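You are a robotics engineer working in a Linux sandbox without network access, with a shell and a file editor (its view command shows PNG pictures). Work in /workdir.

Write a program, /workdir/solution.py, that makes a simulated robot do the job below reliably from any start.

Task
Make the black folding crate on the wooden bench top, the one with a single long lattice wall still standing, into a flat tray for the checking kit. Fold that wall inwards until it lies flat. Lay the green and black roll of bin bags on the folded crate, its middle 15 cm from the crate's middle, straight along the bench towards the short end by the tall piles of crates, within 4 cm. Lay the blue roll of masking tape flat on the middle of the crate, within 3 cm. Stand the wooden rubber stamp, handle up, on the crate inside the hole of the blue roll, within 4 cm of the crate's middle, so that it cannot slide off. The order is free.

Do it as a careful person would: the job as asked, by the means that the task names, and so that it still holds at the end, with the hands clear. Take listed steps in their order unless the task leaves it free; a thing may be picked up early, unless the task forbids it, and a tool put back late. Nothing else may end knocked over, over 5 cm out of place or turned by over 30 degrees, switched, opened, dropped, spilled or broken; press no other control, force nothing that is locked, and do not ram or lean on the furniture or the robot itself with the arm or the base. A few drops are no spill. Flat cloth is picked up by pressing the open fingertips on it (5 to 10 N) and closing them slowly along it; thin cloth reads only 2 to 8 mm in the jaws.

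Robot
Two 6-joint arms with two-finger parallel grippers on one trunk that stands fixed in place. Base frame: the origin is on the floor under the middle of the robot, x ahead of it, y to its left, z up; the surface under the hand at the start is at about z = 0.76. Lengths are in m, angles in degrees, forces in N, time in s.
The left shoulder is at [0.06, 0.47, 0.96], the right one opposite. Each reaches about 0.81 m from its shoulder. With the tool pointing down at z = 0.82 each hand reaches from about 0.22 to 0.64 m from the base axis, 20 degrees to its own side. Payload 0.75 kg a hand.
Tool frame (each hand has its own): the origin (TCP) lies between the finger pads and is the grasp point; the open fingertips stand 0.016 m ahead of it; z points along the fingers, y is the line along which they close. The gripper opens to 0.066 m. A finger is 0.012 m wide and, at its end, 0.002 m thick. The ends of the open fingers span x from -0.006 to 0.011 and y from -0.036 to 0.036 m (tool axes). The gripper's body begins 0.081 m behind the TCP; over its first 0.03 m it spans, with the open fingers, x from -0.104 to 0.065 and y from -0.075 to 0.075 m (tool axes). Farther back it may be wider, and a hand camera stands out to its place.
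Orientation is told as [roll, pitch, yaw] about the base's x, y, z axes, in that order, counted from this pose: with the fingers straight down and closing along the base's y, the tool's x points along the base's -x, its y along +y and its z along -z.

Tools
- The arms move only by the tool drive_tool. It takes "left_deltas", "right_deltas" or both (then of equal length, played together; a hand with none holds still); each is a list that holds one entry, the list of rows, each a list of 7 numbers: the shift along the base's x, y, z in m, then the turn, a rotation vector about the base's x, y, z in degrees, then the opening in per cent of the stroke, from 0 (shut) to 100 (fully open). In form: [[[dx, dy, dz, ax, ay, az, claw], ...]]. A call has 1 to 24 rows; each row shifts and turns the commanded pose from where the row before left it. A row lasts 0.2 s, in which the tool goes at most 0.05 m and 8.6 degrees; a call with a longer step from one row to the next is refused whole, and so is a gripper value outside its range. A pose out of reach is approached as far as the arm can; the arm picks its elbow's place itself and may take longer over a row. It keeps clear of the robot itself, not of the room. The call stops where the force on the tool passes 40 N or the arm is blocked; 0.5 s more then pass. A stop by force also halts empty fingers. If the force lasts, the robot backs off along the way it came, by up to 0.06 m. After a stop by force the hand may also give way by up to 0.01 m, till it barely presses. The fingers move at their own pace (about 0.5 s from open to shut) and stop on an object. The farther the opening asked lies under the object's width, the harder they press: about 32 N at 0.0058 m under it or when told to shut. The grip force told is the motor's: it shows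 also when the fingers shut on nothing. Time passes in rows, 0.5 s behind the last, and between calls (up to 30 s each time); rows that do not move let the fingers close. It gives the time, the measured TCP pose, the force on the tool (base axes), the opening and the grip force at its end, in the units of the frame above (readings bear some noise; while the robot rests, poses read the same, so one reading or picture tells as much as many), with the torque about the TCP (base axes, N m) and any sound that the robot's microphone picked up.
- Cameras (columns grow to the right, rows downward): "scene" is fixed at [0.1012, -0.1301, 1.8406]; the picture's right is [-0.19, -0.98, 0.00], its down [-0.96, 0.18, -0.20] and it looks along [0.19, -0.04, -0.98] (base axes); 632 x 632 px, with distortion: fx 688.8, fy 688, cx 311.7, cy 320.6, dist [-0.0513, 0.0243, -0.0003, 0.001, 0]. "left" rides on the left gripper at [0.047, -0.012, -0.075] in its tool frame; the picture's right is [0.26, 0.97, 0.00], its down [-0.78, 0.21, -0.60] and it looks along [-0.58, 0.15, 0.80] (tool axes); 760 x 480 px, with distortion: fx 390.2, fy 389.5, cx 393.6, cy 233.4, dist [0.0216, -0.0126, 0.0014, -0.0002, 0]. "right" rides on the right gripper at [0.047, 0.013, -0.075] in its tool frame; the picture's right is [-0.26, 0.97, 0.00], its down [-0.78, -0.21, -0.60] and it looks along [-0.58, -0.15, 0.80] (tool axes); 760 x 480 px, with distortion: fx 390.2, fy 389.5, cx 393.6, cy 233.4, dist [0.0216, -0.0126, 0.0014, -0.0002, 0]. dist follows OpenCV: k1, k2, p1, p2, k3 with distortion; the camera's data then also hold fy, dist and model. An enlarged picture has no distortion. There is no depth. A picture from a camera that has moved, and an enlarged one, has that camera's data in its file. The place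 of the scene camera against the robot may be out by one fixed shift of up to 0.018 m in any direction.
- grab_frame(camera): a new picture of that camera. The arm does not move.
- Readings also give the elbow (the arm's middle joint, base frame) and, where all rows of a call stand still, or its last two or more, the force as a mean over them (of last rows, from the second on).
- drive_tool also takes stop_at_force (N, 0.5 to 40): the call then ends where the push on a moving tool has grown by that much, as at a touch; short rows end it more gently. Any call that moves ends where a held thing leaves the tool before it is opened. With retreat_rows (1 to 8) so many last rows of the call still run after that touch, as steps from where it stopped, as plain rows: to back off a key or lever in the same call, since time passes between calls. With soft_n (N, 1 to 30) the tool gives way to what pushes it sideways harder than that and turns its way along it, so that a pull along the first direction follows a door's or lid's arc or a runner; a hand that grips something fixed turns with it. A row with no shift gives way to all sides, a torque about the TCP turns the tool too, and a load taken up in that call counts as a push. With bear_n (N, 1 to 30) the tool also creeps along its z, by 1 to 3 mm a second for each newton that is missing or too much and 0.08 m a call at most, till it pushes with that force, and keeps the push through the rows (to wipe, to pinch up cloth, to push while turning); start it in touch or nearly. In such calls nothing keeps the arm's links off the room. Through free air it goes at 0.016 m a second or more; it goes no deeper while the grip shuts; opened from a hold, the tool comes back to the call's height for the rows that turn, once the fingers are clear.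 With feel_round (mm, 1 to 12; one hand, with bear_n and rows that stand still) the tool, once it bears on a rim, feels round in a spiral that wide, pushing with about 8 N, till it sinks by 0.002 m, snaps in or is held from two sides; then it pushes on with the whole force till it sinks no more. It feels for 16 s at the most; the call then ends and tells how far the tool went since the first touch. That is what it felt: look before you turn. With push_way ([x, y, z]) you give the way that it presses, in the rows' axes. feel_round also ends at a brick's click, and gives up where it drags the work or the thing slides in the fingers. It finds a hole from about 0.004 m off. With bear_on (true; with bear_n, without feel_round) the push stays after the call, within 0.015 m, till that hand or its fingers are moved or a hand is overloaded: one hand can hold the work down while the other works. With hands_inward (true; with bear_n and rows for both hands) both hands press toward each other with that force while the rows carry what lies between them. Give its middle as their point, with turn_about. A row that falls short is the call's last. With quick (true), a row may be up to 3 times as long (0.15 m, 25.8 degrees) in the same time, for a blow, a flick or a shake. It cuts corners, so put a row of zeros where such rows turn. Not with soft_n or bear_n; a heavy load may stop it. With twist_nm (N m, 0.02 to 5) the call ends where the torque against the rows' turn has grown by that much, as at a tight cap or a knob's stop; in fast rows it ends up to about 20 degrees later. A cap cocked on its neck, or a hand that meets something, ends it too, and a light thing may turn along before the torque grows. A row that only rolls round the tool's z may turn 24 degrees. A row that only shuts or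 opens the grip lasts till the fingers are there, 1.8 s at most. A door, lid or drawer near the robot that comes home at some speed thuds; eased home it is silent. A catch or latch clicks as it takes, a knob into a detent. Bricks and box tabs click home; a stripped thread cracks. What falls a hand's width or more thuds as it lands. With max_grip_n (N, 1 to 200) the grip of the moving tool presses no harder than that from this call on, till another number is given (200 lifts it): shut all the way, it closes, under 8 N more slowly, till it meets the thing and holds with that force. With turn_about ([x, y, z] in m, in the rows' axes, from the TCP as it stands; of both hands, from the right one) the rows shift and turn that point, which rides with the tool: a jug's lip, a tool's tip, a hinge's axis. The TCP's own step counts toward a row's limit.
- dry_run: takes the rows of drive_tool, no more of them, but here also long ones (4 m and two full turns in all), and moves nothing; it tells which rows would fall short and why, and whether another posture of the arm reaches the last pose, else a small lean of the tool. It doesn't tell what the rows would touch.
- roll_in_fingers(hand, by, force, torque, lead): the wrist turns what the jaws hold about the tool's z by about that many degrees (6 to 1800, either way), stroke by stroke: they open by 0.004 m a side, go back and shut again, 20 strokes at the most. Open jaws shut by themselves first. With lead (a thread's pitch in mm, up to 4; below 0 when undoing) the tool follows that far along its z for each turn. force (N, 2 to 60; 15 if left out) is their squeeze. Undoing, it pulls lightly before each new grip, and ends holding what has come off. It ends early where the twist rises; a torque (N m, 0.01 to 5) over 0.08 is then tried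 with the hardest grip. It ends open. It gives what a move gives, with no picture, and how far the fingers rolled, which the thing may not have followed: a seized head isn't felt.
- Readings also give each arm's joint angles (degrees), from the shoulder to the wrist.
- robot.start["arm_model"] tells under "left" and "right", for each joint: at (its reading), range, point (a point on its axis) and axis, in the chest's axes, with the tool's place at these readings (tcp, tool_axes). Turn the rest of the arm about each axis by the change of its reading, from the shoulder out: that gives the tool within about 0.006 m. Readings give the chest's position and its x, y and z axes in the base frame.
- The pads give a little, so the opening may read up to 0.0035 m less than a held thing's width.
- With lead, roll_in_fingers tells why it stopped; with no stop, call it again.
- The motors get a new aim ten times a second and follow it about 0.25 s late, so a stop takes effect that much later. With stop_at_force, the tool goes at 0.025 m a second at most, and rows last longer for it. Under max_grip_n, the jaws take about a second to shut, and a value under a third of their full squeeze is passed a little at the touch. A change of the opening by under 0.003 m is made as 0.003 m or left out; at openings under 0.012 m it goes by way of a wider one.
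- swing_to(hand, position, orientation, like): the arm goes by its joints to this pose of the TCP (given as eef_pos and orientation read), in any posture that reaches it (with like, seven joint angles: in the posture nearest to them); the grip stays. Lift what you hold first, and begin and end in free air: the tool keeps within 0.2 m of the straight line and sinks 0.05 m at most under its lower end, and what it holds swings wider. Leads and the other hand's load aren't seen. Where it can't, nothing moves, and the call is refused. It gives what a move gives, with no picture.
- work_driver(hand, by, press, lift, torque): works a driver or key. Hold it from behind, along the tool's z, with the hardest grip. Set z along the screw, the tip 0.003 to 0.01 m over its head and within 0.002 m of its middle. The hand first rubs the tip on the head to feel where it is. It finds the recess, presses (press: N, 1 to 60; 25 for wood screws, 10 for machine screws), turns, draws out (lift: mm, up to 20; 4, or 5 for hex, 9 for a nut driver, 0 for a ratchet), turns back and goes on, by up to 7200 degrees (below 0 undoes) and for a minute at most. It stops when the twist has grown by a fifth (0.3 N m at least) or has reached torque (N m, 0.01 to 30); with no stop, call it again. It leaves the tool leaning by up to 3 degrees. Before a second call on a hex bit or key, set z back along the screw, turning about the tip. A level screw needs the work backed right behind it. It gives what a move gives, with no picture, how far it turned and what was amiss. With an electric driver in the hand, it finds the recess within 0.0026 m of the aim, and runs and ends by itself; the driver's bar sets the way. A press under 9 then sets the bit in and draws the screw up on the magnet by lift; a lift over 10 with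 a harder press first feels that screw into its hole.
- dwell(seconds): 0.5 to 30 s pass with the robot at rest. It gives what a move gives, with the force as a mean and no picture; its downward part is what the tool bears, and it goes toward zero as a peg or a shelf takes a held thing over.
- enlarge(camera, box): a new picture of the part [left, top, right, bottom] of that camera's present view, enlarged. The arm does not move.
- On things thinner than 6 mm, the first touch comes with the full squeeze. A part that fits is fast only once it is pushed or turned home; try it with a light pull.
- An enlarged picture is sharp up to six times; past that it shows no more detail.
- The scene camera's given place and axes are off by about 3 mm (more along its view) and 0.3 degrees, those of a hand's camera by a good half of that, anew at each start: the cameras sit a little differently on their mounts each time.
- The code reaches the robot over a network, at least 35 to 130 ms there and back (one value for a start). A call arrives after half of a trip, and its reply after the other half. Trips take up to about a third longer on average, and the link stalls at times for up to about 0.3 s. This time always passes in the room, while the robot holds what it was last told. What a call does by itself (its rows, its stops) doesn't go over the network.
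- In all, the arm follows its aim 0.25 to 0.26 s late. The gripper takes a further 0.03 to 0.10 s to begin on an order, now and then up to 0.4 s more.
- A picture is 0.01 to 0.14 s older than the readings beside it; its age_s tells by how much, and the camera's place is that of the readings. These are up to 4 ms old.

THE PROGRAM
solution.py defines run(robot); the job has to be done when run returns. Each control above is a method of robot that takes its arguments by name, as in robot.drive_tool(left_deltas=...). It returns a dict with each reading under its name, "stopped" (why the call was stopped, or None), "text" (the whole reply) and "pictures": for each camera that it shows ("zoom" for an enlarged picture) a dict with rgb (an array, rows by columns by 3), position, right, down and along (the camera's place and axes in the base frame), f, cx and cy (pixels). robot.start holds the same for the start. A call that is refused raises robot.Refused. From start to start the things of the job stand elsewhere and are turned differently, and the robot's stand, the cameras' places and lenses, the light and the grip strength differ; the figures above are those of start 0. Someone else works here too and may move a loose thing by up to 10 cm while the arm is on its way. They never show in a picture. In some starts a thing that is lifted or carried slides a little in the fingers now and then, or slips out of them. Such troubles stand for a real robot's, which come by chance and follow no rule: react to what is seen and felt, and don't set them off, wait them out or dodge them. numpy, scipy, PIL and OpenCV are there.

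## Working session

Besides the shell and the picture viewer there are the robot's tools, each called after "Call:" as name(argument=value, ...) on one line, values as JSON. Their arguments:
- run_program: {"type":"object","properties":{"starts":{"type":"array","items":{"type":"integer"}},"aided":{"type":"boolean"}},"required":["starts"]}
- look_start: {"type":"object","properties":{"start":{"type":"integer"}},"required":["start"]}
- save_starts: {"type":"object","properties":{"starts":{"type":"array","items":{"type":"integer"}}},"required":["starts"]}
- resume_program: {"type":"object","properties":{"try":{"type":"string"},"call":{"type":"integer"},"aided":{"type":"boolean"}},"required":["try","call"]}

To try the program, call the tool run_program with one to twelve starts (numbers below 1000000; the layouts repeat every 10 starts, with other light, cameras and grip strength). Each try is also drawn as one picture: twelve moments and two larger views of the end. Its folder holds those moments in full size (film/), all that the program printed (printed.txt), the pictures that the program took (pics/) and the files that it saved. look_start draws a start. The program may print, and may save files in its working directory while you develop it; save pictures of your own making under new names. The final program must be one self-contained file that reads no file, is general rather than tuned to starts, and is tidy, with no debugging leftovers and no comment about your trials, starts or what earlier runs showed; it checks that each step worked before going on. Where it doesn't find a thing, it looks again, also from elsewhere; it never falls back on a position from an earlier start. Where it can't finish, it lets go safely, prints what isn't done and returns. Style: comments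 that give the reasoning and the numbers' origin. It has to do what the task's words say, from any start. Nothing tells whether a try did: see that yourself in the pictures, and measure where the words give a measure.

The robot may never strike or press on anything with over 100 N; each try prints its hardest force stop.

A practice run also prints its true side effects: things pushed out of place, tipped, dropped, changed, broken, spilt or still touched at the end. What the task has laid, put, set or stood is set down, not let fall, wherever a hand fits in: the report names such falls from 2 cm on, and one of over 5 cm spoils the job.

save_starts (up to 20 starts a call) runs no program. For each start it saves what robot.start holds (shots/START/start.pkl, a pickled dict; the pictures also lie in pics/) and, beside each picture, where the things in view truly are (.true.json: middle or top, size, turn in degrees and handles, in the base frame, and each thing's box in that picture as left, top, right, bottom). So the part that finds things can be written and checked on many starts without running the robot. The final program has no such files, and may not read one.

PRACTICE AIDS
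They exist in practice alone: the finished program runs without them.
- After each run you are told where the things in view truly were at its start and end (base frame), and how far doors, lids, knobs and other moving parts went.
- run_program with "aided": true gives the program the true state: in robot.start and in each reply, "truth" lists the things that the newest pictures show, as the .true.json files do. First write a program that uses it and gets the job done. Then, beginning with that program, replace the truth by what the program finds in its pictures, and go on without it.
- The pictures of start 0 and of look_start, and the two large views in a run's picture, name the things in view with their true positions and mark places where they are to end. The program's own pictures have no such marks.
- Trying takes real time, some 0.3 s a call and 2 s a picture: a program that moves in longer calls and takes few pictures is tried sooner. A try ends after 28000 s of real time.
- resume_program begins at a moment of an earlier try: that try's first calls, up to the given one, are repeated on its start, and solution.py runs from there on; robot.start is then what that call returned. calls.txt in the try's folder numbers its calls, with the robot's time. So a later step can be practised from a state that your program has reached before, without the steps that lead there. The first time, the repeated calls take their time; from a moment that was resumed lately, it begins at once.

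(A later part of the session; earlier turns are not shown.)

```bash
cd /workdir && cat src/3_things.py
```

```text
# -------------------------------------------------------------- the things

SPACING = 0.002             # between the surface points of a thing's model


def lathe(profile):
    """Points and normals of a (radius, z) outline spun round z, solid on its left."""
    points, normals = [], []
    for start, end in zip(np.array(profile[:-1]), np.array(profile[1:])):
        along = (end - start) / norm(end - start)
        for distance in spaced(0, norm(end - start), SPACING):
            radius, z = start + distance * along
            angles = np.linspace(0, 2 * np.pi, int(2 * np.pi * radius / SPACING) + 1, endpoint=False)
            outwards = np.outer(np.cos(angles), X) + np.outer(np.sin(angles), Y)
            points.append(radius * outwards + z * Z)
            normals.append(along[1] * outwards - along[0] * Z)
    return np.vstack(points), np.vstack(normals)


def block(low, high):
    """Points and normals of a box's six faces."""
    points, normals = [], []
    for axis, (side, corner) in itertools.product(range(3), ((-1, low), (1, high))):
        face = grid(*([corner[k]] if k == axis else spaced(low[k], high[k], SPACING) for k in range(3)))
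        points.append(face)
        normals.append(np.tile(side * np.eye(3)[axis], (len(face), 1)))
    return np.vstack(points), np.vstack(normals)


class Thing:
    """A loose thing: its shape about its own middle, and its pose as last seen.

    Each kind tells its `tint` (how strongly a pixel has its colour), the
    `headings` in which it looks different when upright, the `falls` that it
    may have taken, and its `grips`: tool poses in its own frame, with a cost.
    """

    def __init__(self, points, normals, coloured):
        self.points, self.normals, self.coloured = points, normals, coloured
        self.tree = cKDTree(points)
        self.pose = None

    def resting_at(self, x, y, rotation):
        """Its pose when it is lowered onto the crate there, turned like this."""
        points = self.points @ rotation.T + (x, y, 0)
        low, high = FOLDED_CRATE[:, 0], FOLDED_CRATE[:, 1]
        over = ((points[:, None, :2] >= low[:, :2]) & (points[:, None, :2] <= high[:, :2])).all(axis=2)
        return pose((x, y, ((over * high[:, 2]).max(axis=1) - points[:, 2]).max()), rotation)

    def clearance(self, points, place):
        """The points' distances from it in this pose, negative inside, 0.05 at most."""
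        points = apply(inv(place), points)
        distance, nearest = self.tree.query(points, distance_upper_bound=0.05)
        nearest = nearest.clip(max=len(self.points) - 1)
        depth = np.einsum('ij,ij->i', self.points[nearest] - points, self.normals[nearest])
        return np.where(depth > 0.8 * distance, -distance, distance.clip(max=0.05))


class Tape(Thing):
    """A ring round z: blue paper on a cardboard core."""
    name = 'masking tape'
    OUTER, CORE, HOLE, HALF_HEIGHT = 0.056, 0.0405, 0.038, 0.0125
    width = OUTER - HOLE
    headings = [0]
    falls = [turn(heading * Z) @ turn(lean * Y) for lean in (25, 70) for heading in range(0, 360, 90)]

    def __init__(self):
        low, high = -self.HALF_HEIGHT, self.HALF_HEIGHT
        paper = lathe([(self.CORE, low), (self.OUTER, low), (self.OUTER, high), (self.CORE, high)])
        core = lathe([(self.HOLE, high), (self.HOLE, low)])
        points, normals = (np.vstack(parts) for parts in zip(paper, core))
        super().__init__(points, normals, np.arange(len(points)) < len(paper[0]))

    @staticmethod
    def tint(red, green, blue):
        return np.minimum(blue - red, 2 * (blue - green)) / (blue + 40)

    def grips(self):
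        """It is wider than the jaws: take its wall, the fingertips 5 mm short of its underside."""
        for heading, lean, side in grid(range(0, 360, 15), range(-42, 43, 7), (-1, 1)):
            axes = hand_axes(heading, lean)
            height = 0.005 - self.HALF_HEIGHT + 0.007 * abs(axes[2, 0]) - TIP * axes[2, 2]
            yield pose(side * (self.OUTER + self.HOLE) / 2 * axes[:, 1] + height * Z, axes), 0


class Stamp(Thing):
    """A block, long along y, with a pear-shaped handle along z."""
    name = 'rubber stamp'
    KNOB = 0.019 * Z        # the handle's widest part
    width = 0.032
    headings = range(0, 180, 45)
    falls = [turn(heading * Z) @ turn(fall) for fall in (45 * Y, 90 * Y, 90 * X) for heading in range(0, 360, 45)]

    def __init__(self):
        base = block((-0.0155, -0.031, -0.039), (0.0155, 0.031, -0.022))
        handle = lathe([(0.006, -0.022), (0.008, -0.004), (0.0115, 0.006), (0.0155, 0.014),
                        (0.016, 0.022), (0.0142, 0.032), (0.0075, 0.039), (0, 0.039)])
        points, normals = (np.vstack(parts) for parts in zip(base, handle))
        super().__init__(points, normals, points[:, 2] > -0.035)    # the rubber is dark

    @staticmethod
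    def tint(red, green, blue):
        return np.min([red - blue, 3 * (red - green), 3 * (green - blue)], axis=0) / (red + 30)

    def grips(self):
        """By the knob. A fallen stamp is taken from its side, and with just the fingertips."""
        for heading, lean, short in grid(range(0, 360, 15), range(-132, 133, 12), (0, 0.008)):
            yield backed(pose(self.KNOB, hand_axes(heading, lean)), short), short / 0.004


class Bags(Thing):
    """A roll along x with flat ends, green but for a black printed panel on top."""
    name = 'roll of bin bags'
    width = 0.05
    headings = range(0, 360, 45)
    falls = [turn(heading * Z) @ turn(roll * X) for roll in (60, -60, 180) for heading in range(0, 360, 45)]

    def __init__(self):
        x, angle = grid(spaced(-0.095, 0.095, SPACING), np.linspace(0, 2 * np.pi, 80, endpoint=False)).T
        wide = np.interp(abs(x), (0.067, 0.08), (0.025, 0.0265))
        high = np.interp(abs(x), (0.067, 0.08), (0.0265, 0.001))
        points = np.column_stack([x, wide * np.cos(angle), high * np.sin(angle)])
        normals = np.column_stack([0 * x, high * np.cos(angle), wide * np.sin(angle)])
        super().__init__(points, normals / norm(normals, axis=1, keepdims=True),
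                         (points[:, 2] < 0) | (points[:, 1] > 0.0105))

    @staticmethod
    def tint(red, green, blue):
        return (green - np.maximum(red, blue)) / (green + 30)

    def grips(self):
        """Across its middle, where it balances, or a little beside that."""
        for roll, heading, lean, x in grid(range(0, 360, 15), (0, 180), range(-40, 41, 10), (0, -0.02, 0.02)):
            yield pose(x * X, turn(roll * X) @ hand_axes(heading, lean)), abs(x) / 0.01


def edge_field(mask):
    """For each pixel: the distance out of a mask (negative inside) and the way out."""
    mask = mask.astype(np.uint8)
    distance = cv2.distanceTransform(1 - mask, cv2.DIST_L2, 5) - cv2.distanceTransform(mask, cv2.DIST_L2, 5)
    distance = np.clip(distance - 0.5 * np.sign(distance), -999, 999)
    slope = np.dstack(np.gradient(cv2.GaussianBlur(distance, (0, 0), 1))[::-1])
    return np.dstack([distance, slope / (norm(slope, axis=2, keepdims=True) + 1e-6)])


class Sight:
    """What one view shows of one thing: where its colour surely is, and surely is not."""

    def __init__(self, view, thing, others=()):
        self.view, self.thing = view, thing
        rgb = cv2.GaussianBlur(view.rgb, (0, 0), 0.7).astype(np.float32)
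        # Most of any view is the grey-black crate, which gives the colour cast.
        rgb /= np.clip(np.median((rgb[::4, ::4] + 5) / (rgb[::4, ::4, 1:2] + 5), axis=(0, 1)), 0.9, 1.1)
        tint = thing.tint(*np.moveaxis(rgb, 2, 0))
        foreign = np.zeros_like(view.covered)
        for other in others:
            pixels, depth = view.project(apply(other.pose, other.points))
            size = max(2, round(0.002 * view.lens[0, 0] / max(np.median(depth), 0.05)))
            for pixel in pixels[(depth > 0.02) & (abs(pixels).max(axis=1) < 2000)].astype(int).tolist():
                cv2.circle(foreign, pixel, size, 1, -1)
        # The things' tints are 0.35 to 0.5 and the crate's is under 0.1. What
        # lies between, glare and the stamp's white label say nothing either way.
        # The fingers catch a faint glow of the thing between them.
        colour = (tint > 0.27) & ((view.covered == 0) | (rgb.max(axis=2) > 75))
        self.absent = (tint < 0.14) & (rgb.min(axis=2) < 150) & (view.covered == 0) & (foreign == 0)
        if isinstance(thing, Stamp):
            # The tape's core and the bench round the crate are brown as well.
            crate = np.zeros_like(foreign)
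            corners = view.project(grid((-0.2, 0.2), spaced(-0.3, 0.3, 0.02), [WALL_TOP]))[0]
            cv2.fillConvexPoly(crate, cv2.convexHull(corners.astype(np.int32)), 1)
            colour &= (foreign == 0) & ((crate > 0) | (rgb[..., 0] > 130))
        self.colour = cv2.morphologyEx(colour.astype(np.uint8), cv2.MORPH_OPEN, np.ones((3, 3), np.uint8))
        self.way_in = edge_field(~self.absent)
        self.way_out = edge_field(self.colour)
        edge = self.colour > cv2.erode(self.colour, np.ones((3, 3), np.uint8))
        self.edge = np.argwhere(edge)[:, ::-1].astype(float)

    def patches(self):
        """Area, x and y of the patches of colour over the crate, the largest first."""
        view, found = self.view, []
        count, labels = cv2.connectedComponents(cv2.dilate(self.colour, np.ones((9, 9), np.uint8)))
        for label in range(1, count):
            pixels = np.argwhere((labels == label) & (self.colour > 0))[:, ::-1]
            spot = on_plane(view.pose, view.rays([pixels.mean(axis=0)]), WALL_TOP + 0.02)[0]
            area = len(pixels) * (norm(spot - view.pose[:3, 3]) / view.lens[0, 0]) ** 2
            if abs(spot[0]) < 0.25 and abs(spot[1]) < 0.38 and area > 0.012 ** 2:
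                found.append((area, *spot[:2]))
        return sorted(found, reverse=True)

    def shown(self, place):
        """The points of the thing's colour that face the camera and that the crate leaves free."""
        points = apply(place, self.thing.points[self.thing.coloured])
        eye = self.view.pose[:3, 3] - points
        facing = np.einsum('ij,ij->i', self.thing.normals[self.thing.coloured] @ place[:3, :3].T, eye) > 0
        # A ray from down in the gap has to pass between the long walls.
        rise = np.clip((WALL_TOP - 0.003 - points[:, 2]) / eye[:, 2], 0, None)
        walled = (rise > 0) & (abs(points[:, 0]) < 0.1) & (abs(points[:, 0] + rise * eye[:, 0]) > GAP_HALF_WIDTH)
        return points[facing & ~walled]

    def pulls(self, place, reach):
        """How the picture disagrees with a pose: points, directions and distances to go.

        Model points where the colour is absent are drawn in; the colour's edge
        within `reach`, where the model leaves it bare, draws the nearest point out.
        """
        view = self.view
        points = self.shown(place)
        pixels, depth = view.project(points)
        field = view.lookup(self.way_in, pixels, np.nan)
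        inside = ~np.isnan(field[:, 0]) & (depth > 0.02)
        if inside.sum() < 10:
            return np.zeros((0, 3)), np.zeros((0, 3)), np.zeros(0)
        points, pixels, field = points[inside], pixels[inside], field[inside]
        metres = depth[inside] / view.lens[0, 0]
        stray = np.flatnonzero(field[:, 0] > 0)
        edge = self.edge[::max(1, round(0.5 * SPACING / np.median(metres)))]
        gap, nearest = cKDTree(pixels).query(edge, k=4)
        outwards = view.lookup(self.way_out, edge, 0)[:, 1:]
        short = np.einsum('ikj,ij->ik', edge[:, None] - pixels[nearest], outwards).min(axis=1)
        nearest, gap = nearest[:, 0], gap[:, 0]
        far = gap * metres[nearest] > 1.5 * SPACING
        outwards[far] = (edge - pixels[nearest])[far] / gap[far, None]
        short[far] = gap[far]
        bare = (short > 0) & (gap * metres[nearest] < reach)
        index = np.append(stray, nearest[bare])
        way = np.vstack([-field[stray, 1:], outwards[bare]])
        # A step in the picture is a step across the ray in space.
        way = np.column_stack([way, -np.einsum('ij,ij->i', way, view.rays(pixels[index])[:, :2])])
        return points[index], way @ view.pose[:3, :3].T, np.append(field[stray, 0], short[bare]) * metres[index]

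    def misfit(self, place):
        """Share of the model on absent colour plus share of the colour near it left bare."""
        view = self.view
        pixels, depth = view.project(self.shown(place))
        present, absent = (view.lookup(image, pixels, 0) > 0 for image in (self.colour, self.absent))
        if present.sum() < 30:
            return 1.0
        metres = depth / view.lens[0, 0]
        stray = (view.lookup(self.way_in, pixels, 0)[:, 0] * metres)[absent] > 0.001
        gap, nearest = cKDTree(pixels).query(np.argwhere(self.colour[::2, ::2])[:, ::-1] * 2)
        gap *= metres[nearest]
        return min(1.0, stray.sum() / (present | absent).sum() + np.mean(gap[gap < 0.02] > SPACING))


def support_pulls(thing, place):
    """Pulls that lift a thing out of the crate and draw its nearest points onto it."""
    points = apply(place, thing.points[::3])
    gap = clearance(points, FOLDED_CRATE)
    near = np.argsort(gap)[:max(12, (gap < 0.001).sum())]
    points, gap = points[near], gap[near]
    way = np.column_stack([clearance(points + 1e-4 * axis, FOLDED_CRATE) - gap for axis in np.eye(3)]) / 1e-4
    return points, way, -gap


def fit(sights, place, spread, axes=np.eye(3), resting=True):
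    """Refine a thing's pose from a guess that is good to `spread`.

    That is three shifts (m) and three turns (degrees) in `axes`. Pulls much
    longer than a shrinking scale count less and less, so shadows and specks
    of a like colour do not drag the fit.
    """
    guess = place
    both = np.kron(np.eye(2), axes)
    stiffness = both * np.append(spread[:3], np.radians(spread[3:])) ** -2.0 @ both.T
    for scale in np.geomspace(0.01, 0.0015, 25):
        points, ways, lengths = map(np.concatenate, zip(*(sight.pulls(place, 5 * scale) for sight in sights)))
        # Neighbouring pulls err alike, so each counts as if good to 4 mm only.
        weights = 0.004 ** -2 / (1 + (lengths / scale) ** 2)
        if resting:
            support = support_pulls(sights[0].thing, place)
            points, ways, lengths = map(np.concatenate, zip((points, ways, lengths), support))
            weights = np.append(weights, np.full(len(support[2]), 0.0007 ** -2 / len(support[2])))
        rows = np.hstack([ways, np.cross(points - place[:3, 3], ways)])
        damping = np.diag(np.repeat([0.5 * scale, 15 * scale], 3) ** -2.0)
        shift, rotation = difference(place, guess)
        step = np.linalg.solve(rows.T * weights @ rows + stiffness + damping,
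                               rows.T @ (weights * lengths) + stiffness @ np.append(shift, np.radians(rotation)))
        place = about(place[:3, 3], turn(np.degrees(step[3:])), step[:3]) @ place
    return place


def locate(thing, views, others):
    """Search views for a thing anywhere on or beside the crate: its misfit and pose."""
    sights = [Sight(view, thing, others) for view in views]
    sights = [sight for sight in sights if sight.patches()]
    if not sights:
        return 1.0, None

    def guesses(rotations):
        for (_, *spot), rotation in itertools.product(sights[0].patches()[:2], rotations):
            upper = (thing.normals @ rotation[2] > 0) & thing.coloured
            yield thing.resting_at(*(spot - rotation[:2] @ thing.points[upper].mean(axis=0)), rotation)

    def best_of(starts, lean):
        places = [fit(sights, start, (0.05, 0.05, 0.05, lean, lean, 60)) for start in starts]
        misfits = [np.mean([sight.misfit(place) for sight in sights]) for place in places]
        return min(misfits), places[np.argmin(misfits)]

    # A small tilt hardly shows. So a thing counts as upright unless a tilted
    # or fallen pose explains the pictures clearly better.
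    misfit, place = best_of(guesses([turn(heading * Z) for heading in thing.headings]), 0.01)
    if misfit > 0.04:
        fallen = best_of([place, *guesses(thing.falls)], 60)
        if fallen[0] < 0.7 * misfit - 0.02:
            return fallen
    return misfit, place
```

```bash
cd /workdir && cat src/4_arm.py
```

```text
# ---------------------------------------------------------------- the arms

DOWN = np.diag([-1.0, 1.0, -1.0])       # tool axes with the fingers straight down
STROKE = 0.066
TIP = 0.016                 # from the grasp point to the fingertips
# A finger is a wedge. Cross-sections: z, from x, to x, thickness.
FINGER = np.array([(TIP, -0.004, 0.009, 0.002), (-0.05, -0.026, 0.031, 0.024),
                   (-0.081, -0.02, 0.02, 0.024)])
# The fingers' rail, the two camera brackets and the wrist, in tool axes.
HAND_BODY = np.vstack([grid(*(spaced(*span, 0.02) for span in box)) for box in (
    ((-0.04, 0.03), (-0.075, 0.075), (-0.11, -0.081)),
    ((-0.104, -0.04), (-0.025, 0.025), (-0.14, -0.081)),
    ((0.03, 0.065), (-0.025, 0.025), (-0.11, -0.066)),
    ((-0.04, 0.04), (-0.04, 0.04), (-0.23, -0.11)))])
UPPER_ARM, FOREARM, WRIST_TO_TOOL = 0.306, 0.3, 0.2
# Nearer to full stretch (0.606) joint friction alone reads over 30 N.
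WRIST_REACH = 0.57


def hand_axes(heading, lean=0):
    """Fingers down, closing across `heading`, their tips leaning towards it."""
    return turn(heading * Z) @ turn(-lean * Y) @ DOWN


def backed(tool, distance):
    """A tool pose drawn back along the fingers."""
    return tool @ pose(-distance * Z)


def finger_points(width, side, pad=0.0):
    """Points on one finger's edges and faces, in tool axes."""
    z = spaced(-0.081, TIP, 0.006)
    low, high, thickness = (np.interp(z, FINGER[::-1, 0], FINGER[::-1, k]) for k in (1, 2, 3))
    return np.vstack([np.column_stack([x, side * (width / 2 + y), z + pad])
                      for x in (low - pad, (low + high) / 2, high + pad)
                      for y in (0 * z - pad, thickness + pad)])


def hand_points(width):
    return np.vstack([finger_points(width, -1), finger_points(width, 1), HAND_BODY])


class Rig:
    """The robot, its latest readings, and the crate's pose as the scene camera has it."""

    def __init__(self, robot):
        self.robot, self.readings, self.crate = robot, robot.start, NOMINAL_CRATE


class Arm:
    """One arm, driven in the crate's frame."""

    def __init__(self, rig, side):
        self.rig, self.side = rig, side
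        self.model = rig.robot.start['arm_model'][side]
        self.chest = np.array(rig.robot.start['chest position'])
        self.shoulder = self.chest + self.model['point'][1]
        self.mount = inv(self.read_pose()) @ View(rig.robot.start['pictures'][side]).pose
        self.opening = STROKE
        # Six joint offsets (degrees), then the scene camera's shift (m).
        self.errors = np.zeros(9)
        self.sightings = []
        # Parked beside its shoulder, the arm hides nothing from the scene camera.
        outwards = np.sign(self.shoulder[1])
        self.parking = pose(self.shoulder + (0.2, 0.1 * outwards, 0.12), DOWN)

    def read(self, name):
        return self.rig.readings[f'{self.side}_{name}']

    def read_pose(self):
        rotation = Rotation.from_euler('xyz', self.read('orientation'), degrees=True)
        return pose(self.read('eef_pos'), rotation.as_matrix() @ DOWN)

    def correction(self, joints, errors):
        """The motion from a pose as read to the true one, at these joint angles."""
        def chain(angles):
            motion = np.eye(4)
            for point, axis, angle in zip(self.model['point'], self.model['axis'], angles - self.model['at']):
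                motion = motion @ about(self.chest + point, turn(angle * np.array(axis)))
            return motion
        # The readings list a seventh joint, the third, which these arms lack.
        joints = np.array(joints)
        return shifted(chain(joints + np.insert(errors[:6], 2, 0)) @ inv(chain(joints)), errors[6:])

    def frame(self):
        """From the base frame as read to the crate's frame, in the present posture."""
        return inv(self.rig.crate) @ self.correction(self.read('joint angles'), self.errors)

    @property
    def pose(self):
        return self.frame() @ self.read_pose()

    @property
    def width(self):
        return self.read('gripper_width')

    def view(self):
        """A picture of the hand's camera, with the fingers marked in it."""
        view = View(self.rig.robot.grab_frame(camera=self.side)['pictures'][self.side])
        view.pose = self.frame() @ view.pose
        for side in (-1, 1):
            view.cover(apply(self.pose, finger_points(self.width, side, pad=0.003)))
        return view

    def outlines(self):
        """Points whose hulls enclose the hand and the forearm, which is 0.1 m thick at most."""
        joints = backed(self.pose, WRIST_TO_TOOL)[:3, 3], apply(self.frame(), np.array(self.read('elbow')))
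        return (apply(self.pose, 1.2 * hand_points(self.width)),
                np.vstack([joint + grid(*[(-0.05, 0.05)] * 3) for joint in joints]))

    def solve_errors(self):
        """Fit the errors to all sightings of slots; gives each sighting's misfit (m)."""
        def misses(errors):
            return [on_plane(inv(crate) @ self.correction(joints, errors) @ camera, rays, SLOT_HEIGHT) - slots
                    for crate, joints, camera, rays, slots in self.sightings]

        # The joints are out by some 2 degrees, the scene camera by up to 18 mm.
        # A sighting's slots err together, so it counts as six of 1 mm.
        spread = np.array([2.0] * 6 + [0.012] * 3)
        self.errors = least_squares(lambda errors: np.concatenate(
            [miss.ravel() * np.sqrt(6 / len(miss)) / 0.001 for miss in misses(errors)] + [errors / spread]),
            np.zeros(9), x_scale=spread).x
        return np.array([norm(miss, axis=1).mean() for miss in misses(self.errors)])

    def sight_slots(self, slots):
        """Learn from the slots in the hand's camera where the hand truly is. Gives the view."""
        view = self.view()
        camera = inv(self.frame()) @ view.pose
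        turns = spaced(-6, 6, 2)
        rays, slots = register(view, slots, self.pose[:3, 3], 0.035, spaced(-0.018, 0.018, 0.009), turns, turns)
        if len(rays) >= 30:
            self.sightings.append((self.rig.crate, self.read('joint angles'), camera, rays, slots))
            # A sighting that locked on one slot off cannot agree with the others.
            while self.sightings and (misfits := self.solve_errors()).max() > 0.002:
                del self.sightings[misfits.argmax()]
        view.pose = self.frame() @ camera
        return view

    def stretch(self, tools):
        """From the shoulder to the wrist for these tool poses, in the base frame."""
        tools = self.rig.crate @ tools
        return tools[..., :3, 3] - self.errors[6:] - WRIST_TO_TOOL * tools[..., :3, 2] - self.shoulder

    def effort(self, tools, reach=WRIST_REACH):
        """A cost for holding each of these tool poses; infinite where the arm cannot."""
        wrist, axes = self.stretch(tools), (self.rig.crate @ tools)[..., :3, :3]
        length = norm(wrist, axis=-1)
        outwards = wrist * (1, 1, 0) / norm(wrist[..., :2], axis=-1, keepdims=True)
        # With the elbow up, the forearm slopes down from the line to the wrist.
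        slope = np.arcsin(wrist[..., 2] / length) - np.arccos(np.clip(
            (length ** 2 + FOREARM ** 2 - UPPER_ARM ** 2) / (2 * length * FOREARM), -1, 1))
        forearm = outwards * np.cos(slope)[..., None] + Z * np.sin(slope)[..., None]
        bend = np.degrees(np.arccos(np.clip((forearm * axes[..., 2]).sum(axis=-1), -1, 1)))
        lean = np.degrees(np.arccos(np.clip(-axes[..., 2, 2], -1, 1)))
        twist = np.degrees(np.arctan2((axes[..., 1] * outwards).sum(axis=-1),
                                      (axes[..., 1] * np.cross(Z, outwards)).sum(axis=-1)))
        # The wrist bends to 126 degrees, loses a freedom when straight, and rolls to 175.
        able = ((length < reach) & (norm(wrist[..., :2], axis=-1) > 0.15)
                & (bend > 22) & (bend < 118) & (abs(twist) < 125) & (lean < 62))
        return np.where(able, (np.maximum(length - 0.5, 0) / 0.03) ** 2 + (lean / 35) ** 2 + (twist / 70) ** 2, np.inf)

    def drive(self, steps, **options):
        """Play steps (shift and turn, in the crate's axes). Gives why it stopped early, if it did."""
        to_base = self.frame()[:3, :3].T
        if 'turn_about' in options:
            options['turn_about'] = (to_base @ (options['turn_about'] - self.pose[:3, 3])).tolist()
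        rows = [[*map(float, to_base @ shift), *map(float, to_base @ rotation), 100 * self.opening / STROKE]
                for shift, rotation in steps]
        for first in range(0, len(rows), 24):
            self.rig.readings = self.rig.robot.drive_tool(**{f'{self.side}_deltas': [rows[first:first + 24]]}, **options)
            if self.rig.readings['stopped']:
                break
        return self.rig.readings['stopped']

    def step_to(self, target, pace, **options):
        """One straight move at `pace` m a row, with 250 degrees counting as a metre."""
        shift, rotation = difference(self.pose, target)
        count = int(max(norm(shift), norm(rotation) / 250) / pace) + 1
        return self.drive([(shift / count, rotation / count)] * count, **options)

    def move(self, target, pace=0.03, within=0.002, **options):
        """Go to a pose. The soft joints stop short of it, so what is left is asked for again."""
        stops = 0
        for tries in range(7):
            shift, rotation = difference(self.pose, target)
            miss = max(norm(shift), norm(rotation) / 500)
            if miss < within or tries == 6:
                break
            stopped = self.step_to(target, pace, **options)
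            # Friction that changes sides can pass for a touch, but only once.
            stops += bool(stopped)
            if stopped and (stops > 1 or 'stop_at_force' not in options or self.lost_grip()):
                raise Trouble(f'The {self.side} hand {stopped}')
        if miss > within + 0.006:
            raise Trouble(f'The {self.side} hand stays {miss:.3f} m from its aim')

    def set_opening(self, opening):
        self.opening = float(opening)
        self.drive([(0 * Z, 0 * Z)])

    def lost_grip(self):
        """Whether the jaws are shut on nothing; the thinnest thing gripped is 16 mm."""
        return self.opening == 0 and self.width < 0.008
```

```bash
cd /workdir && cat src/5_plan.py
```

```text
# ---------------------------------------------------------------- planning

def reach_out(target):
    """A pose short of a grasp, where the hand's camera has the thing in full view."""
    return target @ pose((0.03, 0, -0.075))


def worry(gap, least):
    """A cost for passing this near to something: none from 10 mm on."""
    return np.inf if gap < least else (max(0.01 - gap, 0) / 0.005) ** 2


class Space:
    """What a hand and its load must keep clear of."""

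    def __init__(self, things):
        self.things, self.wall_up = things, True

    def others(self, thing=None):
        return [other for other in self.things if other is not thing and other.pose is not None]

    def gaps(self, points, but=None, leeway=0.0):
        """The points' distances from the fixed surroundings, and from the loose things."""
        boxes = np.vstack([FOLDED_CRATE, NEIGHBOURS + leeway * X] + [STANDING_WALL] * self.wall_up)
        loose = [other.clearance(points, other.pose) for other in self.others(but)]
        return clearance(points, boxes), np.min([np.full(len(points), 0.05)] + loose, axis=0)

    def hand_gap(self, tool, opening, but=None):
        return np.min(self.gaps(apply(tool, hand_points(opening)), but))

    def opening_for(self, thing, place, tool, way, slacks, leeway):
        """The cost and the best opening for coming to a thing from `way`, or leaving that way."""
        options = []
        for slack in slacks:
            opening = min(thing.width + 2 * slack, STROKE)
            hand = hand_points(opening)
            # Far from the fingertips, a degree of error already makes millimetres.
            pad = np.tile(np.where(hand[:, 2] < -0.06, 0.005, 0), 4) - leeway
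            points = np.vstack([apply(tool, hand) + distance * way for distance in (0, 0.015, 0.035, 0.06)])
            fixed, loose = (gap - pad for gap in self.gaps(points, thing))
            # The thing itself may be brushed by the fingers' flanks, but not by their tips.
            own = (thing.clearance(points, place) + np.tile(np.where(hand[:, 2] < 0, 0.006, 0), 4)).min() + leeway
            options.append((worry(fixed.min(), 0.002) + 2 * worry(loose.min(), 0.003) + worry(own, 0.003), opening))
        return min(options)

    def route(self, thing, start, goal, hold):
        """Poses that take a held thing to just over its goal, as low as will pass; or None.

        The thing stays low so that a slip does it no harm, and rises only
        where something is in its way.
        """
        body = thing.points[::5]
        hand = apply(hold, hand_points(thing.width))

        def free(place):
            # A thing may well lie close to the neighbouring crates; it just must not meet them.
            load, fingers = self.gaps(apply(place, body), thing, 0.018), self.gaps(apply(place, hand), thing)
            return min(load[0].min() - 0.014, load[1].min() - 0.016, np.min(fingers) - 0.008) >= 0

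        def at_height(place, height):
            return shifted(place, (height - place[2, 3]) * Z)

        shift, rotation = difference(start, goal)
        path = [between(start, goal, share) for share in spaced(0, 1, 1 / (
            2 + norm(shift[:2]) / 0.015 + norm(rotation) / 12))]
        heights = [next((height for height in np.arange(place[2, 3], 0.25, 0.004)
                         if free(at_height(place, height))), None) for place in path]
        if None in heights:
            return None
        low, high = max(heights[:2]), max(heights)
        rise = next((k - 1 for k, height in enumerate(heights) if height > low + 0.008), 0)
        corners = [at_height(start, high)] if rise == 0 else [
            at_height(start, low + 0.004), at_height(path[rise], low + 0.004), at_height(path[rise], high)]
        corners.append(at_height(goal, high))
        # Going straight up and straight down must not take another thing along.
        for end, top in ((start, corners[0]), (goal, corners[-1])):
            loose = [self.gaps(apply(between(end, top, share), body), thing)[1].min() for share in spaced(0, 1, 0.125)]
            if min(loose) < (min(0.003, loose[0] - 0.002) if end is start else 0.005):
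                return None
        return corners

    def way(self, arm, target, opening):
        """Poses that take an empty hand to a target clear of everything; or None."""
        start = arm.pose
        least = min(0.02, self.hand_gap(start, opening) - 0.002, self.hand_gap(target, opening) - 0.002)

        def raised(tool, height):
            tool = shifted(tool, max(height - tool[2, 3], 0) * Z)
            while norm(wrist := arm.stretch(tool)) > WRIST_REACH:
                tool = shifted(tool, -0.01 * (wrist * (1, 1, 0)) @ arm.rig.crate[:3, :3] / norm(wrist[:2]))
            return tool

        for height in (0, 0.17, 0.22, 0.27, 0.32):
            corners = [start, raised(start, height), raised(target, height), target] if height else [start, target]
            if all(self.hand_gap(between(a, b, share), opening) >= least
                   for a, b in zip(corners, corners[1:])
                   for share in spaced(0, 1, 0.03 / (0.03 + norm(difference(a, b)[0]) + norm(difference(a, b)[1]) / 500))):
                return corners[1:]
        return None


class Plan:
    """How one arm takes one thing to a goal. `hold` is the tool's pose in the thing's frame."""

    def __init__(self, arm, thing, hold, goal, route, opening, release):
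        self.arm, self.thing, self.hold, self.goal = arm, thing, hold, goal
        self.route, self.opening, self.release = route, opening, release


def make_plan(space, arms, thing, goals, grips, leeway, failed=(), held=False):
    """The cheapest feasible choice of arm, grip and goal, or None.

    Goals and grips come as (pose, cost). Reach is cheap to judge, so it sorts
    the choices; the clearances are then worked out for the best ones only.
    """
    if not goals:
        return None
    (goals, goal_costs), (holds, grip_costs) = (map(np.array, zip(*pairs)) for pairs in (goals, grips))
    takes, puts = thing.pose @ holds, goals[:, None] @ holds
    turning = np.array([norm(difference(thing.pose, goal)[1]) for goal in goals])
    for tool in failed:
        grip_costs = grip_costs + 6 * (norm((takes - tool)[:, :3] * (1, 1, 1, 20), axis=(1, 2)) < 0.8)
    # An arm that has yet to be calibrated is brought in only where it clearly pays.
    costs = np.array([(0 if held else arm.effort(takes)) + arm.effort(puts) + grip_costs + 5 * (not arm.sightings)
                      + (goal_costs + (turning / 60) ** 2)[:, None] for arm in arms])
    openings, best, best_cost, tried = {}, None, np.inf, 0
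    for index in np.argsort(costs, axis=None):
        which, goal, grip = np.unravel_index(index, costs.shape)
        arm, cost = arms[which], costs[which, goal, grip]
        if cost >= best_cost or tried > 400:
            break
        if grip not in openings:
            openings[grip] = (0, 0) if held else space.opening_for(
                thing, thing.pose, takes[grip], -takes[grip, :3, 2], (0.013, 0.006), leeway)
        cost += openings[grip][0]
        if cost >= best_cost:
            continue
        tried += 1
        leaving, release = space.opening_for(thing, goals[goal], puts[goal, grip], Z, (0.01, 0.005), leeway)
        cost += leaving
        if cost >= best_cost - 0.3:
            continue
        route = space.route(thing, thing.pose, goals[goal], holds[grip])
        if route is None:
            tried += 10
        elif np.isfinite(arm.effort(np.array(route) @ holds[grip], WRIST_REACH + 0.012)).all():
            best, best_cost = Plan(arm, thing, holds[grip], goals[goal], route, openings[grip][1], release), cost
    return best
```

```bash
cd /workdir && cat src/6_job.py
```

```text
# ----------------------------------------------------------------- the job

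# The tall piles of crates stand off the bench's end on the robot's right.
BAGS_SPOT = np.array([0, -0.15])
TOUCH = 20      # N; on the way down joint friction alone shifts the reading by up to 15 N


class Job:
    def __init__(self, robot):
        self.rig = Rig(robot)
        self.arms = [Arm(self.rig, 'right'), Arm(self.rig, 'left')]
        self.bags, self.stamp, self.tape = Bags(), Stamp(), Tape()
        self.space = Space([self.bags, self.stamp, self.tape])
        self.crate_found = False
        self.failed = []        # tool poses at which a grasp did not work
        self.unlaid = set()     # things that left the hand without being set down

    # Looking

    def slots(self):
        return FAR_SLOTS if self.space.wall_up else np.vstack([FAR_SLOTS, NEAR_SLOTS])

    def scene_view(self, zoom_on=None):
        """The scene camera's picture, whole or enlarged round some points."""
        robot = self.rig.robot
        if zoom_on is None:
            view = View(robot.grab_frame(camera='scene')['pictures']['scene'])
        else:
            whole = View(robot.start['pictures']['scene'])
            pixels = whole.project(apply(self.rig.crate, zoom_on))[0].clip(0, whole.rgb.shape[1::-1])
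            box = [*map(int, pixels.min(axis=0)), *map(int, pixels.max(axis=0))]
            view = View(robot.enlarge(camera='scene', box=box)['pictures']['zoom'])
        view.pose = inv(self.rig.crate) @ view.pose
        return view

    def place_crate(self, view, slots, reach, lifts, yaws):
        """Put the crate where a view shows its slots. Gives those, or None if too few."""
        before = view.pose
        _, matched = register(view, slots, np.zeros(3), reach, lifts, yaws)
        # The things hide about 25 of the far wall's 112 slots; chance matches 20 at most.
        if (matched[:, 0] > 0).sum() < 40:
            return None
        self.rig.crate = self.rig.crate @ before @ inv(view.pose)
        return matched

    def find_crate(self):
        """Search the bench: the whole picture first, then enlarged parts of it."""
        for y, heading in itertools.product((None, 0, -0.25, 0.25), (0, -12, 12, -24, 24)):
            self.rig.crate = NOMINAL_CRATE @ pose((0, y or 0, 0), turn(heading * Z))
            view = self.scene_view(None if y is None else grid((-0.3, 0.3), (-0.45, 0.45), [WALL_TOP]))
            if self.place_crate(view, FAR_SLOTS, 0.2, spaced(-0.03, 0.03, 0.015), spaced(-6, 6, 0.75)) is not None:
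                return
        raise Trouble('The crate is not to be seen')

    def survey(self):
        """Take the arms out of the way and see how everything stands."""
        self.clear_view()
        if not self.crate_found:
            self.find_crate()
        view = self.scene_view(grid((-0.24, 0.24), (-0.34, 0.34), [WALL_TOP]))
        # The crate's height is taken once; after that it can only slide.
        matched = self.place_crate(view, np.vstack([FAR_SLOTS, NEAR_SLOTS]), 0.06,
                                   [0] if self.crate_found else spaced(-0.01, 0.01, 0.005), spaced(-5, 5, 0.5))
        self.crate_found = matched is not None
        if matched is None:
            raise Trouble('The crate is not where it was')
        # The near wall's slots fall on their flat places only when it lies flat.
        self.space.wall_up = bool((matched[:, 0] < 0).sum() < 50)
        views = [view]
        doubtful = self.locate_all(views)
        # From above, a tape that rides on the stamp looks much like one that lies flat.
        if self.tape.pose is not None and norm(self.tape.pose[:2, 3]) < 0.09:
            doubtful.insert(0, self.tape)
        if doubtful and self.arms[0].sightings:
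            for y in (0, -0.17, 0.17):
                target = doubtful[0].pose[:3, 3] if doubtful[0].pose is not None else np.array([0.05, y, WALL_TOP])
                views.append(self.side_view(target))
                self.locate_all(views)
                if doubtful[0].pose is not None:
                    break

    def locate_all(self, views):
        """Find the things, the stamp last as the others may hide it. Gives the doubtful ones."""
        found, doubtful = [], []
        for thing in (self.tape, self.bags, self.stamp):
            misfit, place = locate(thing, views, found)
            if misfit > 0.35:
                place = None
            elif thing is self.tape and place[2, 2] < 0:
                place = place @ pose(rotation=DOWN)     # both its faces are alike
            thing.pose = place
            if place is not None:
                found.append(thing)
            if place is None or misfit > 0.08 or tilt(place) > 1:
                doubtful.append(thing)
        return doubtful

    def viewpoints(self, arm, heights):
        """Poses from which a hand can look at the crate, in easy reach and well clear."""
        tools = np.array([pose(place, hand_axes(heading, lean)) for *place, heading, lean in grid(
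            spaced(-0.2, 0.1, 0.05), spaced(-0.35, 0.35, 0.05), heights, range(-100, 101, 20), (0, 15))])
        return tools[np.isfinite(arm.effort(tools, 0.55))]

    def side_view(self, target):
        """Look at a point with the right hand's camera, slantwise from 0.2 m."""
        arm = self.arms[0]
        tools = self.viewpoints(arm, (0.17, 0.2))
        # The fingers leave the upper half of the picture free.
        aim = apply(inv(arm.mount), np.array([-0.07, 0, 0.11]))
        local = (inv(tools @ arm.mount) @ np.append(target, 1))[:, :3]
        for tool in tools[np.argsort(norm(local - aim, axis=1) + 0.005 * arm.effort(tools))]:
            if self.space.hand_gap(tool, STROKE) > 0.03:
                self.travel(arm, tool, STROKE)
                return arm.sight_slots(self.slots())
        raise Trouble('There is no place to look from')

    def calibrate(self, arm):
        """Sight the slots in several headings, each from where the most of them show."""
        tools = self.viewpoints(arm, (0.24, 0.29))
        lens = arm.view()
        slots = np.array([slot for slot in self.slots() if self.space.gaps(slot[None] + 0.02 * Z)[1] > 0.02])
        frame = arm.pose
        counts = []
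        for tool in tools:
            pixels, depth = lens.project(apply(frame @ inv(tool), slots))
            counts.append(((lens.lookup(lens.covered, pixels, 1) == 0) & (depth > 0.1) & (depth < 0.42)).sum())
        headings = np.degrees(np.arctan2(-tools[:, 0, 1], tools[:, 1, 1])) * -np.sign(arm.shoulder[1])
        for low, high in ((-70, -10), (-10, 30), (30, 70), (70, 110)):
            for index in np.argsort(counts)[::-1]:
                if low < headings[index] < high and self.space.hand_gap(tools[index], STROKE) > 0.03:
                    self.travel(arm, tools[index], STROKE)
                    arm.sight_slots(self.slots())
                    break
        if len(arm.sightings) < 2:
            arm.sightings.clear()
            raise Trouble(f"The {arm.side} hand's camera does not make out the crate")

    # Moving the empty hand

    def travel(self, arm, target, opening):
        corners = self.space.way(arm, target, max(opening, arm.opening))
        if corners is None:
            raise Trouble(f'The {arm.side} hand has no free way')
        arm.opening = opening
        for corner in corners:
            arm.move(corner, within=0.008)

    def clear_view(self):
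        for arm in self.arms:
            target = inv(self.rig.crate) @ shifted(arm.parking, arm.errors[6:])
            if norm(difference(arm.pose, target)[0]) > 0.03:
                self.travel(arm, target, STROKE)

    def withdraw(self, arm):
        """Straight up: the soft arm rises late, so a slanting way out would drag the thing."""
        if arm.pose[2, 3] < 0.17:
            arm.step_to(shifted(arm.pose, (0.19 - arm.pose[2, 3]) * Z), 0.012)

    # Folding the wall

    def fold(self):
        """Turn the wall out of its catch in the jaws, then let it down on one finger."""
        arm = self.arms[0]
        upright = hand_axes(90)
        # At this lean a fingertip fits under the flat wall and the other stays 15 mm over it.
        leaning = turn(38 * Y) @ upright

        def under_edge(y, angle, depth):
            """The open hand, its lower finger reaching `depth` past the wall's free edge."""
            edge = HINGE + y * Y + turn(-angle * Y) @ (WALL_LENGTH * X)
            return pose(edge + leaning @ (0, STROKE / 2, depth - TIP), leaning)

        def clear_of_wall(y):
            return shifted(under_edge(y, 4, 0.024), 0.03 * X)

        # The finger ends up in the gap, so it has to keep between the end walls.
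        y = max((-0.05, -0.08, 0, 0.04, 0.08), key=lambda y: min(0.03, *(
            self.space.gaps(apply(shifted(clear_of_wall(y), up * Z), hand_points(STROKE)))[1].min()
            for up in (0, 0.025, 0.05))))
        hinge = HINGE + y * Y
        grasp = pose(hinge + (-WALL_THICKNESS / 2, 0, WALL_LENGTH - 0.031), upright)
        self.travel(arm, backed(grasp, 0.075), STROKE)
        arm.move(grasp, 0.015, 0.0015, stop_at_force=TOUCH)
        arm.set_opening(0)
        if abs(arm.width - WALL_THICKNESS) > 0.006:
            raise Trouble('The jaws did not close on the wall')
        # A plain push slides the light crate away before the catch gives;
        # bearing down on the wall keeps the crate where it is.
        arm.drive([(0 * Z, 0 * Z)] * 6 + [(0 * Z, 1.5 * Y)] * 12, bear_n=15, turn_about=hinge)
        arm.step_to(backed(arm.pose, 0.009), 0.005)
        rest = difference(arm.pose, pose(rotation=leaning))[1][1]
        if arm.drive([(0 * Z, rest / 9 * Y)] * 9, turn_about=hinge) or arm.lost_grip():
            raise Trouble('The wall does not turn')
        # Open so that the lower finger stays put: the wall now leans on it.
        for opening in np.linspace(WALL_THICKNESS, STROKE, 5)[1:]:
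            shift = (opening - max(arm.opening, WALL_THICKNESS)) / 2 * leaning[:, 1]
            arm.opening = opening
            arm.drive([(shift / 2, 0 * Z)] * 2)
        # At 4 degrees the fingertip is midway between the floor and the flat wall.
        # Drawn out level from there, its slope lets the wall down without a bang.
        for target, pace in ((under_edge(y, 48, 0.025), 0.008), (under_edge(y, 34, 0.025), 0.008),
                             (under_edge(y, 20, 0.028), 0.008), (under_edge(y, 10, 0.029), 0.005),
                             (under_edge(y, 4, 0.024), 0.002), (clear_of_wall(y), 0.0007)):
            if stopped := arm.step_to(target, pace):
                raise Trouble(f'The right hand {stopped}')
        self.withdraw(arm)

    # Moving a thing

    def goals(self, thing):
        """The poses in which the task lets a thing end, each with a cost."""
        if thing is self.bags:
            # Across the gap, so that it rests on both walls and clears the tape.
            spot, skews, ends = BAGS_SPOT, (0, -10, 10, -20, 20), (0, 180)
        elif thing is self.stamp:
            # Its block along the gap, which is then twice as wide as the block.
            spot, skews, ends = (0, 0), (0, -10, 10, -20, 20), (0, 180)
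        else:
            spot, skews, ends = self.stamp.pose[:2, 3], [0], range(0, 360, 15)
        return [(thing.resting_at(*spot, turn((end + skew) * Z)), (skew / 12) ** 2) for end in ends for skew in skews]

    def in_place(self, thing):
        """With room to spare on the task's 3 and 4 cm, and the tape round the stamp."""
        if thing.pose is None or thing in self.unlaid or tilt(thing.pose) > (20 if thing is self.bags else 6):
            return False
        x, y, z = thing.pose[:3, 3]
        if thing is self.bags:
            return norm((x, y) - BAGS_SPOT) < 0.025 and abs(thing.pose[0, 0]) > np.cos(np.radians(35))
        if thing is self.stamp:
            return norm((x, y)) < 0.015
        return (self.in_place(self.stamp) and norm((x, y)) < 0.022
                and norm((x, y) - self.stamp.pose[:2, 3]) < 0.01)

    def spots_aside(self, thing, rotation=np.eye(3)):
        """Free places on the flat walls, off the others' goals, the handier the cheaper."""
        spots = []
        sides = [0.105] if self.space.wall_up else [-0.105, 0.105]
        for x, y, heading in grid(sides, spaced(-0.2, 0.2, 0.04), range(0, 360, 30)):
            place = thing.resting_at(x, y, turn(heading * Z) @ rotation)
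            points = apply(place, thing.points[::10])
            on_middle = thing is not self.stamp and norm(points[:, :2], axis=1).min() < 0.075
            on_spot = thing is not self.bags and (abs(points[:, :2] - BAGS_SPOT) < (0.11, 0.045)).all(axis=1).any()
            if not on_middle and not on_spot and self.space.gaps(points, thing)[1].min() > 0.03:
                spots.append((place, 10 * norm(place[:2, 3] - thing.pose[:2, 3]) + 15 * abs(y) + 10 * x))
        return spots

    def spots_for_righting(self, stamp):
        """Places for a fallen stamp, still on its side, from which it can be stood up."""
        spots = self.spots_aside(stamp, turn(90 * Y)) + self.spots_aside(stamp, turn(-90 * Y))
        # The hand comes from above, halfway round to the handle's end, and leans as far when it stands.
        holds = np.array([pose(stamp.KNOB, hand_axes(heading, lean)) for heading, lean in grid((0, 180), (-48, 48))])
        arm, ends = self.arms[0], np.array([goal for goal, _ in self.goals(stamp)])
        standing = arm.effort(ends[:, None] @ holds).min(axis=0)
        return [(place, cost + (arm.effort(place @ holds, 0.55) + standing).min()) for place, cost in spots]

    def next_plan(self):
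        """Take a thing to its goal if one can go; else clear the way, or get a better hold."""
        waiting = [thing for thing in self.space.others() if not self.in_place(thing)]
        ready = [thing for thing in waiting if thing is not self.tape or self.in_place(self.stamp)]
        if self.space.wall_up:
            choices = [(thing, self.spots_aside) for thing in self.in_sweep()]
        else:
            # Too near to a waiting thing, or to its goal.
            crowding = [other for other in self.space.others() if any(
                other.clearance(apply(place, thing.points[::10]), other.pose).min() < 0.035
                for thing in ready if thing is not other for place in (thing.pose, self.goals(thing)[0][0]))
                and not (other is self.stamp and self.in_place(other))]
            choices = [(thing, self.goals) for thing in ready] + [(thing, self.spots_aside) for thing in crowding + ready]
            if self.stamp in ready and tilt(self.stamp.pose) > 30:
                choices.append((self.stamp, self.spots_for_righting))
        # Only when nothing is clear of everything may the fingers brush past something.
        for leeway, (thing, goals) in itertools.product((0, 0.005), choices):
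            if plan := make_plan(self.space, self.arms, thing, goals(thing), list(thing.grips()), leeway, self.failed):
                return plan
        self.unlaid.clear()
        raise Trouble('No thing can be taken where it lies')

    def in_sweep(self):
        """The things on which the wall would come down."""
        return [thing for thing in self.space.others()
                if apply(thing.pose, thing.points)[:, 0].min() < 0.005 - GAP_HALF_WIDTH]

    def look_again(self, arm, thing, limit):
        """Refine a resting thing's pose as this hand sees it. It must be about where it was."""
        sight = Sight(arm.view(), thing, self.space.others(thing))
        lean = 1 if tilt(thing.pose) < 1 else 5
        place = fit([sight], thing.pose, (0.01, 0.01, 0.003, lean, lean, 10))
        if sight.misfit(place) > 0.3 or norm(place[:3, 3] - thing.pose[:3, 3]) > limit:
            raise Trouble(f'The {thing.name} is not where it was')
        thing.pose = place
        return sight

    def take(self, plan):
        arm, thing = plan.arm, plan.thing
        self.travel(arm, reach_out(thing.pose @ plan.hold), plan.opening)
        self.look_again(arm, thing, 0.015)
        arm.move(backed(thing.pose @ plan.hold, 0.05), 0.02, 0.006)
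        self.look_again(arm, thing, 0.008)
        self.failed.append(thing.pose @ plan.hold)
        # No stop at a touch here: far out, friction alone swings the force reading by 30 N.
        arm.move(thing.pose @ plan.hold, 0.006, 0.004)
        self.look_again(arm, thing, 0.008)
        arm.move(thing.pose @ plan.hold, 0.006, 0.0025)
        arm.set_opening(0)
        # The pads give by up to 3.5 mm.
        if not -0.007 < arm.width - thing.width < 0.005:
            raise Trouble(f'The jaws did not close on the {thing.name}')
        self.failed.pop()

    def carry(self, plan):
        """Take the held thing along its route, watching it in the fingers, and set it down."""
        arm, thing = plan.arm, plan.thing

        def in_hand(sight, guess, swivel):
            # Between two flat pads it can only slide along them and swivel.
            tool = arm.pose
            place = fit([sight], tool @ guess, (0.01, 0.001, 0.015, 1, swivel, 1), tool[:3, :3], resting=False)
            return inv(tool) @ place

        def slid(seen):
            """Where it now sits in the hand, if that explains the picture clearly better."""
            sight = Sight(arm.view(), thing, self.space.others(thing))
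            best, misfit = None, sight.misfit(arm.pose @ seen)
            for swivel in (0.5, 15):
                now = in_hand(sight, seen, swivel)
                if sight.misfit(arm.pose @ now) < misfit - 0.05:
                    best, misfit = now, sight.misfit(arm.pose @ now)
            return best

        # Closing jaws shift a thing, so the hold is taken from a new picture.
        sight = self.look_again(arm, thing, 0.025)
        plan.hold = inv(thing.pose) @ arm.pose
        seen = in_hand(sight, inv(plan.hold), 0.5)
        slides = 0
        while plan.route:
            corner = plan.route[0]
            share = 0.07 / (1e-6 + norm(corner[:2, 3] - thing.pose[:2, 3]))
            place = corner if share > 0.8 else between(thing.pose, corner, share)
            arm.move(place @ plan.hold, 0.012, 0.003)
            if arm.lost_grip():
                raise Trouble(f'The {thing.name} slipped out')
            thing.pose = arm.pose @ inv(plan.hold)
            if slides < 6 and (now := slid(seen)) is not None:
                # Only the change counts: the fit's own bias is the same in both pictures.
                plan.hold, seen, slides = plan.hold @ seen @ inv(now), now, slides + 1
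                thing.pose = arm.pose @ inv(plan.hold)
                self.replan(plan)
            elif place is corner:
                plan.route.pop(0)
        if thing is self.tape:
            self.aim_from_above(plan, corner)
        self.set_down(plan)

    def aim_from_above(self, plan, place):
        """Bring the held tape truly to a pose, as the scene camera sees it.

        The hand may be 10 mm from its reckoned place, but the finger in the
        hole passes the stamp's handle by only 5 mm.
        """
        arm, thing = plan.arm, plan.thing
        view = self.scene_view(grid((-0.15, 0.15), (-0.15, 0.15), [0]) + place[:3, 3])
        for part in arm.outlines():
            view.cover(part)
        sight = Sight(view, thing, self.space.others(thing))
        seen = fit([sight], thing.pose, (0.01, 0.01, 0.001, 0.1, 0.1, 0.1), resting=False)
        if sight.misfit(seen) < 0.15 and norm(seen[:3, 3] - thing.pose[:3, 3]) < 0.025:
            plan.hold = inv(seen) @ arm.pose
            arm.move(place @ plan.hold, 0.008)

    def replan(self, plan):
        """Find a new route for a held thing: to its goal if possible, else aside."""
        thing = plan.thing
        for goals in ([(plan.goal, 0)], self.spots_aside(thing), self.spots_aside(thing, thing.pose[:3, :3])):
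            # It has to go down somewhere, even if the fingers then touch the crate lightly.
            if new := make_plan(self.space, [plan.arm], thing, goals, [(plan.hold, 0)], 0.006, held=True):
                plan.goal, plan.route, plan.release = new.goal, new.route, new.release
                return
        raise Trouble(f'The {thing.name} cannot be carried on')

    def set_down(self, plan):
        arm, tool = plan.arm, plan.goal @ plan.hold
        arm.move(shifted(tool, 0.006 * Z), 0.008, stop_at_force=TOUCH)
        if arm.lost_grip():
            raise Trouble(f'The {plan.thing.name} slipped out')
        # One step to 3 mm under the reckoned height: the soft arm (2.5 N/mm)
        # makes that a light touch. Asking again would only press harder.
        arm.step_to(shifted(tool, -0.003 * Z), 0.003)
        arm.set_opening(plan.release)
        plan.thing.pose = plan.goal
        self.withdraw(arm)

    def put_down_here(self, plan):
        """Lower a held thing where it is, till it touches or must be resting."""
        place = plan.arm.pose @ inv(plan.hold)
        drop = place[2, 3] - plan.thing.resting_at(*place[:2, 3], place[:3, :3])[2, 3]
        plan.arm.step_to(shifted(plan.arm.pose, -(drop + 0.01) * Z), 0.004, stop_at_force=TOUCH)

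    def back_off(self):
        """After trouble: let go and withdraw."""
        for arm in self.arms:
            if arm.opening == 0:
                arm.set_opening(min(arm.width + 0.014, STROKE))
            self.withdraw(arm)

    # The whole

    def undone(self):
        steps = ['folding the wall'] * self.space.wall_up
        return steps + [f'placing the {thing.name}' for thing in self.space.things if not self.in_place(thing)]

    def advance(self):
        """See how things stand and do the one next thing. Tells whether all was in place."""
        self.survey()
        if not self.undone():
            return True
        if not self.arms[0].sightings:
            self.calibrate(self.arms[0])
        elif self.space.wall_up and not self.in_sweep():
            self.fold()
        elif not (plan := self.next_plan()).arm.sightings:
            self.calibrate(plan.arm)
        else:
            self.take(plan)
            # Should it slip and happen to fall into place, it is still laid once more.
            self.unlaid.add(plan.thing)
            try:
                self.carry(plan)
                self.unlaid.remove(plan.thing)
            finally:
                if plan.arm.opening == 0 and not plan.arm.lost_grip():
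                    self.put_down_here(plan)
        return False


def run(robot):
    job = Job(robot)

    def attempt(step):
        try:
            return step()
        except (Trouble, robot.Refused) as trouble:
            print(f'{trouble}.')
            with contextlib.suppress(Trouble, robot.Refused):
                job.back_off()
            return False

    # Six rounds do the job when all goes well; the rest are for mishaps.
    done = any(attempt(job.advance) for _ in range(24))
    attempt(job.clear_view if done else job.survey)
    print('Not done: ' + ', '.join(job.undone()) if job.undone() else 'The wall lies flat and the kit is in place.')
```

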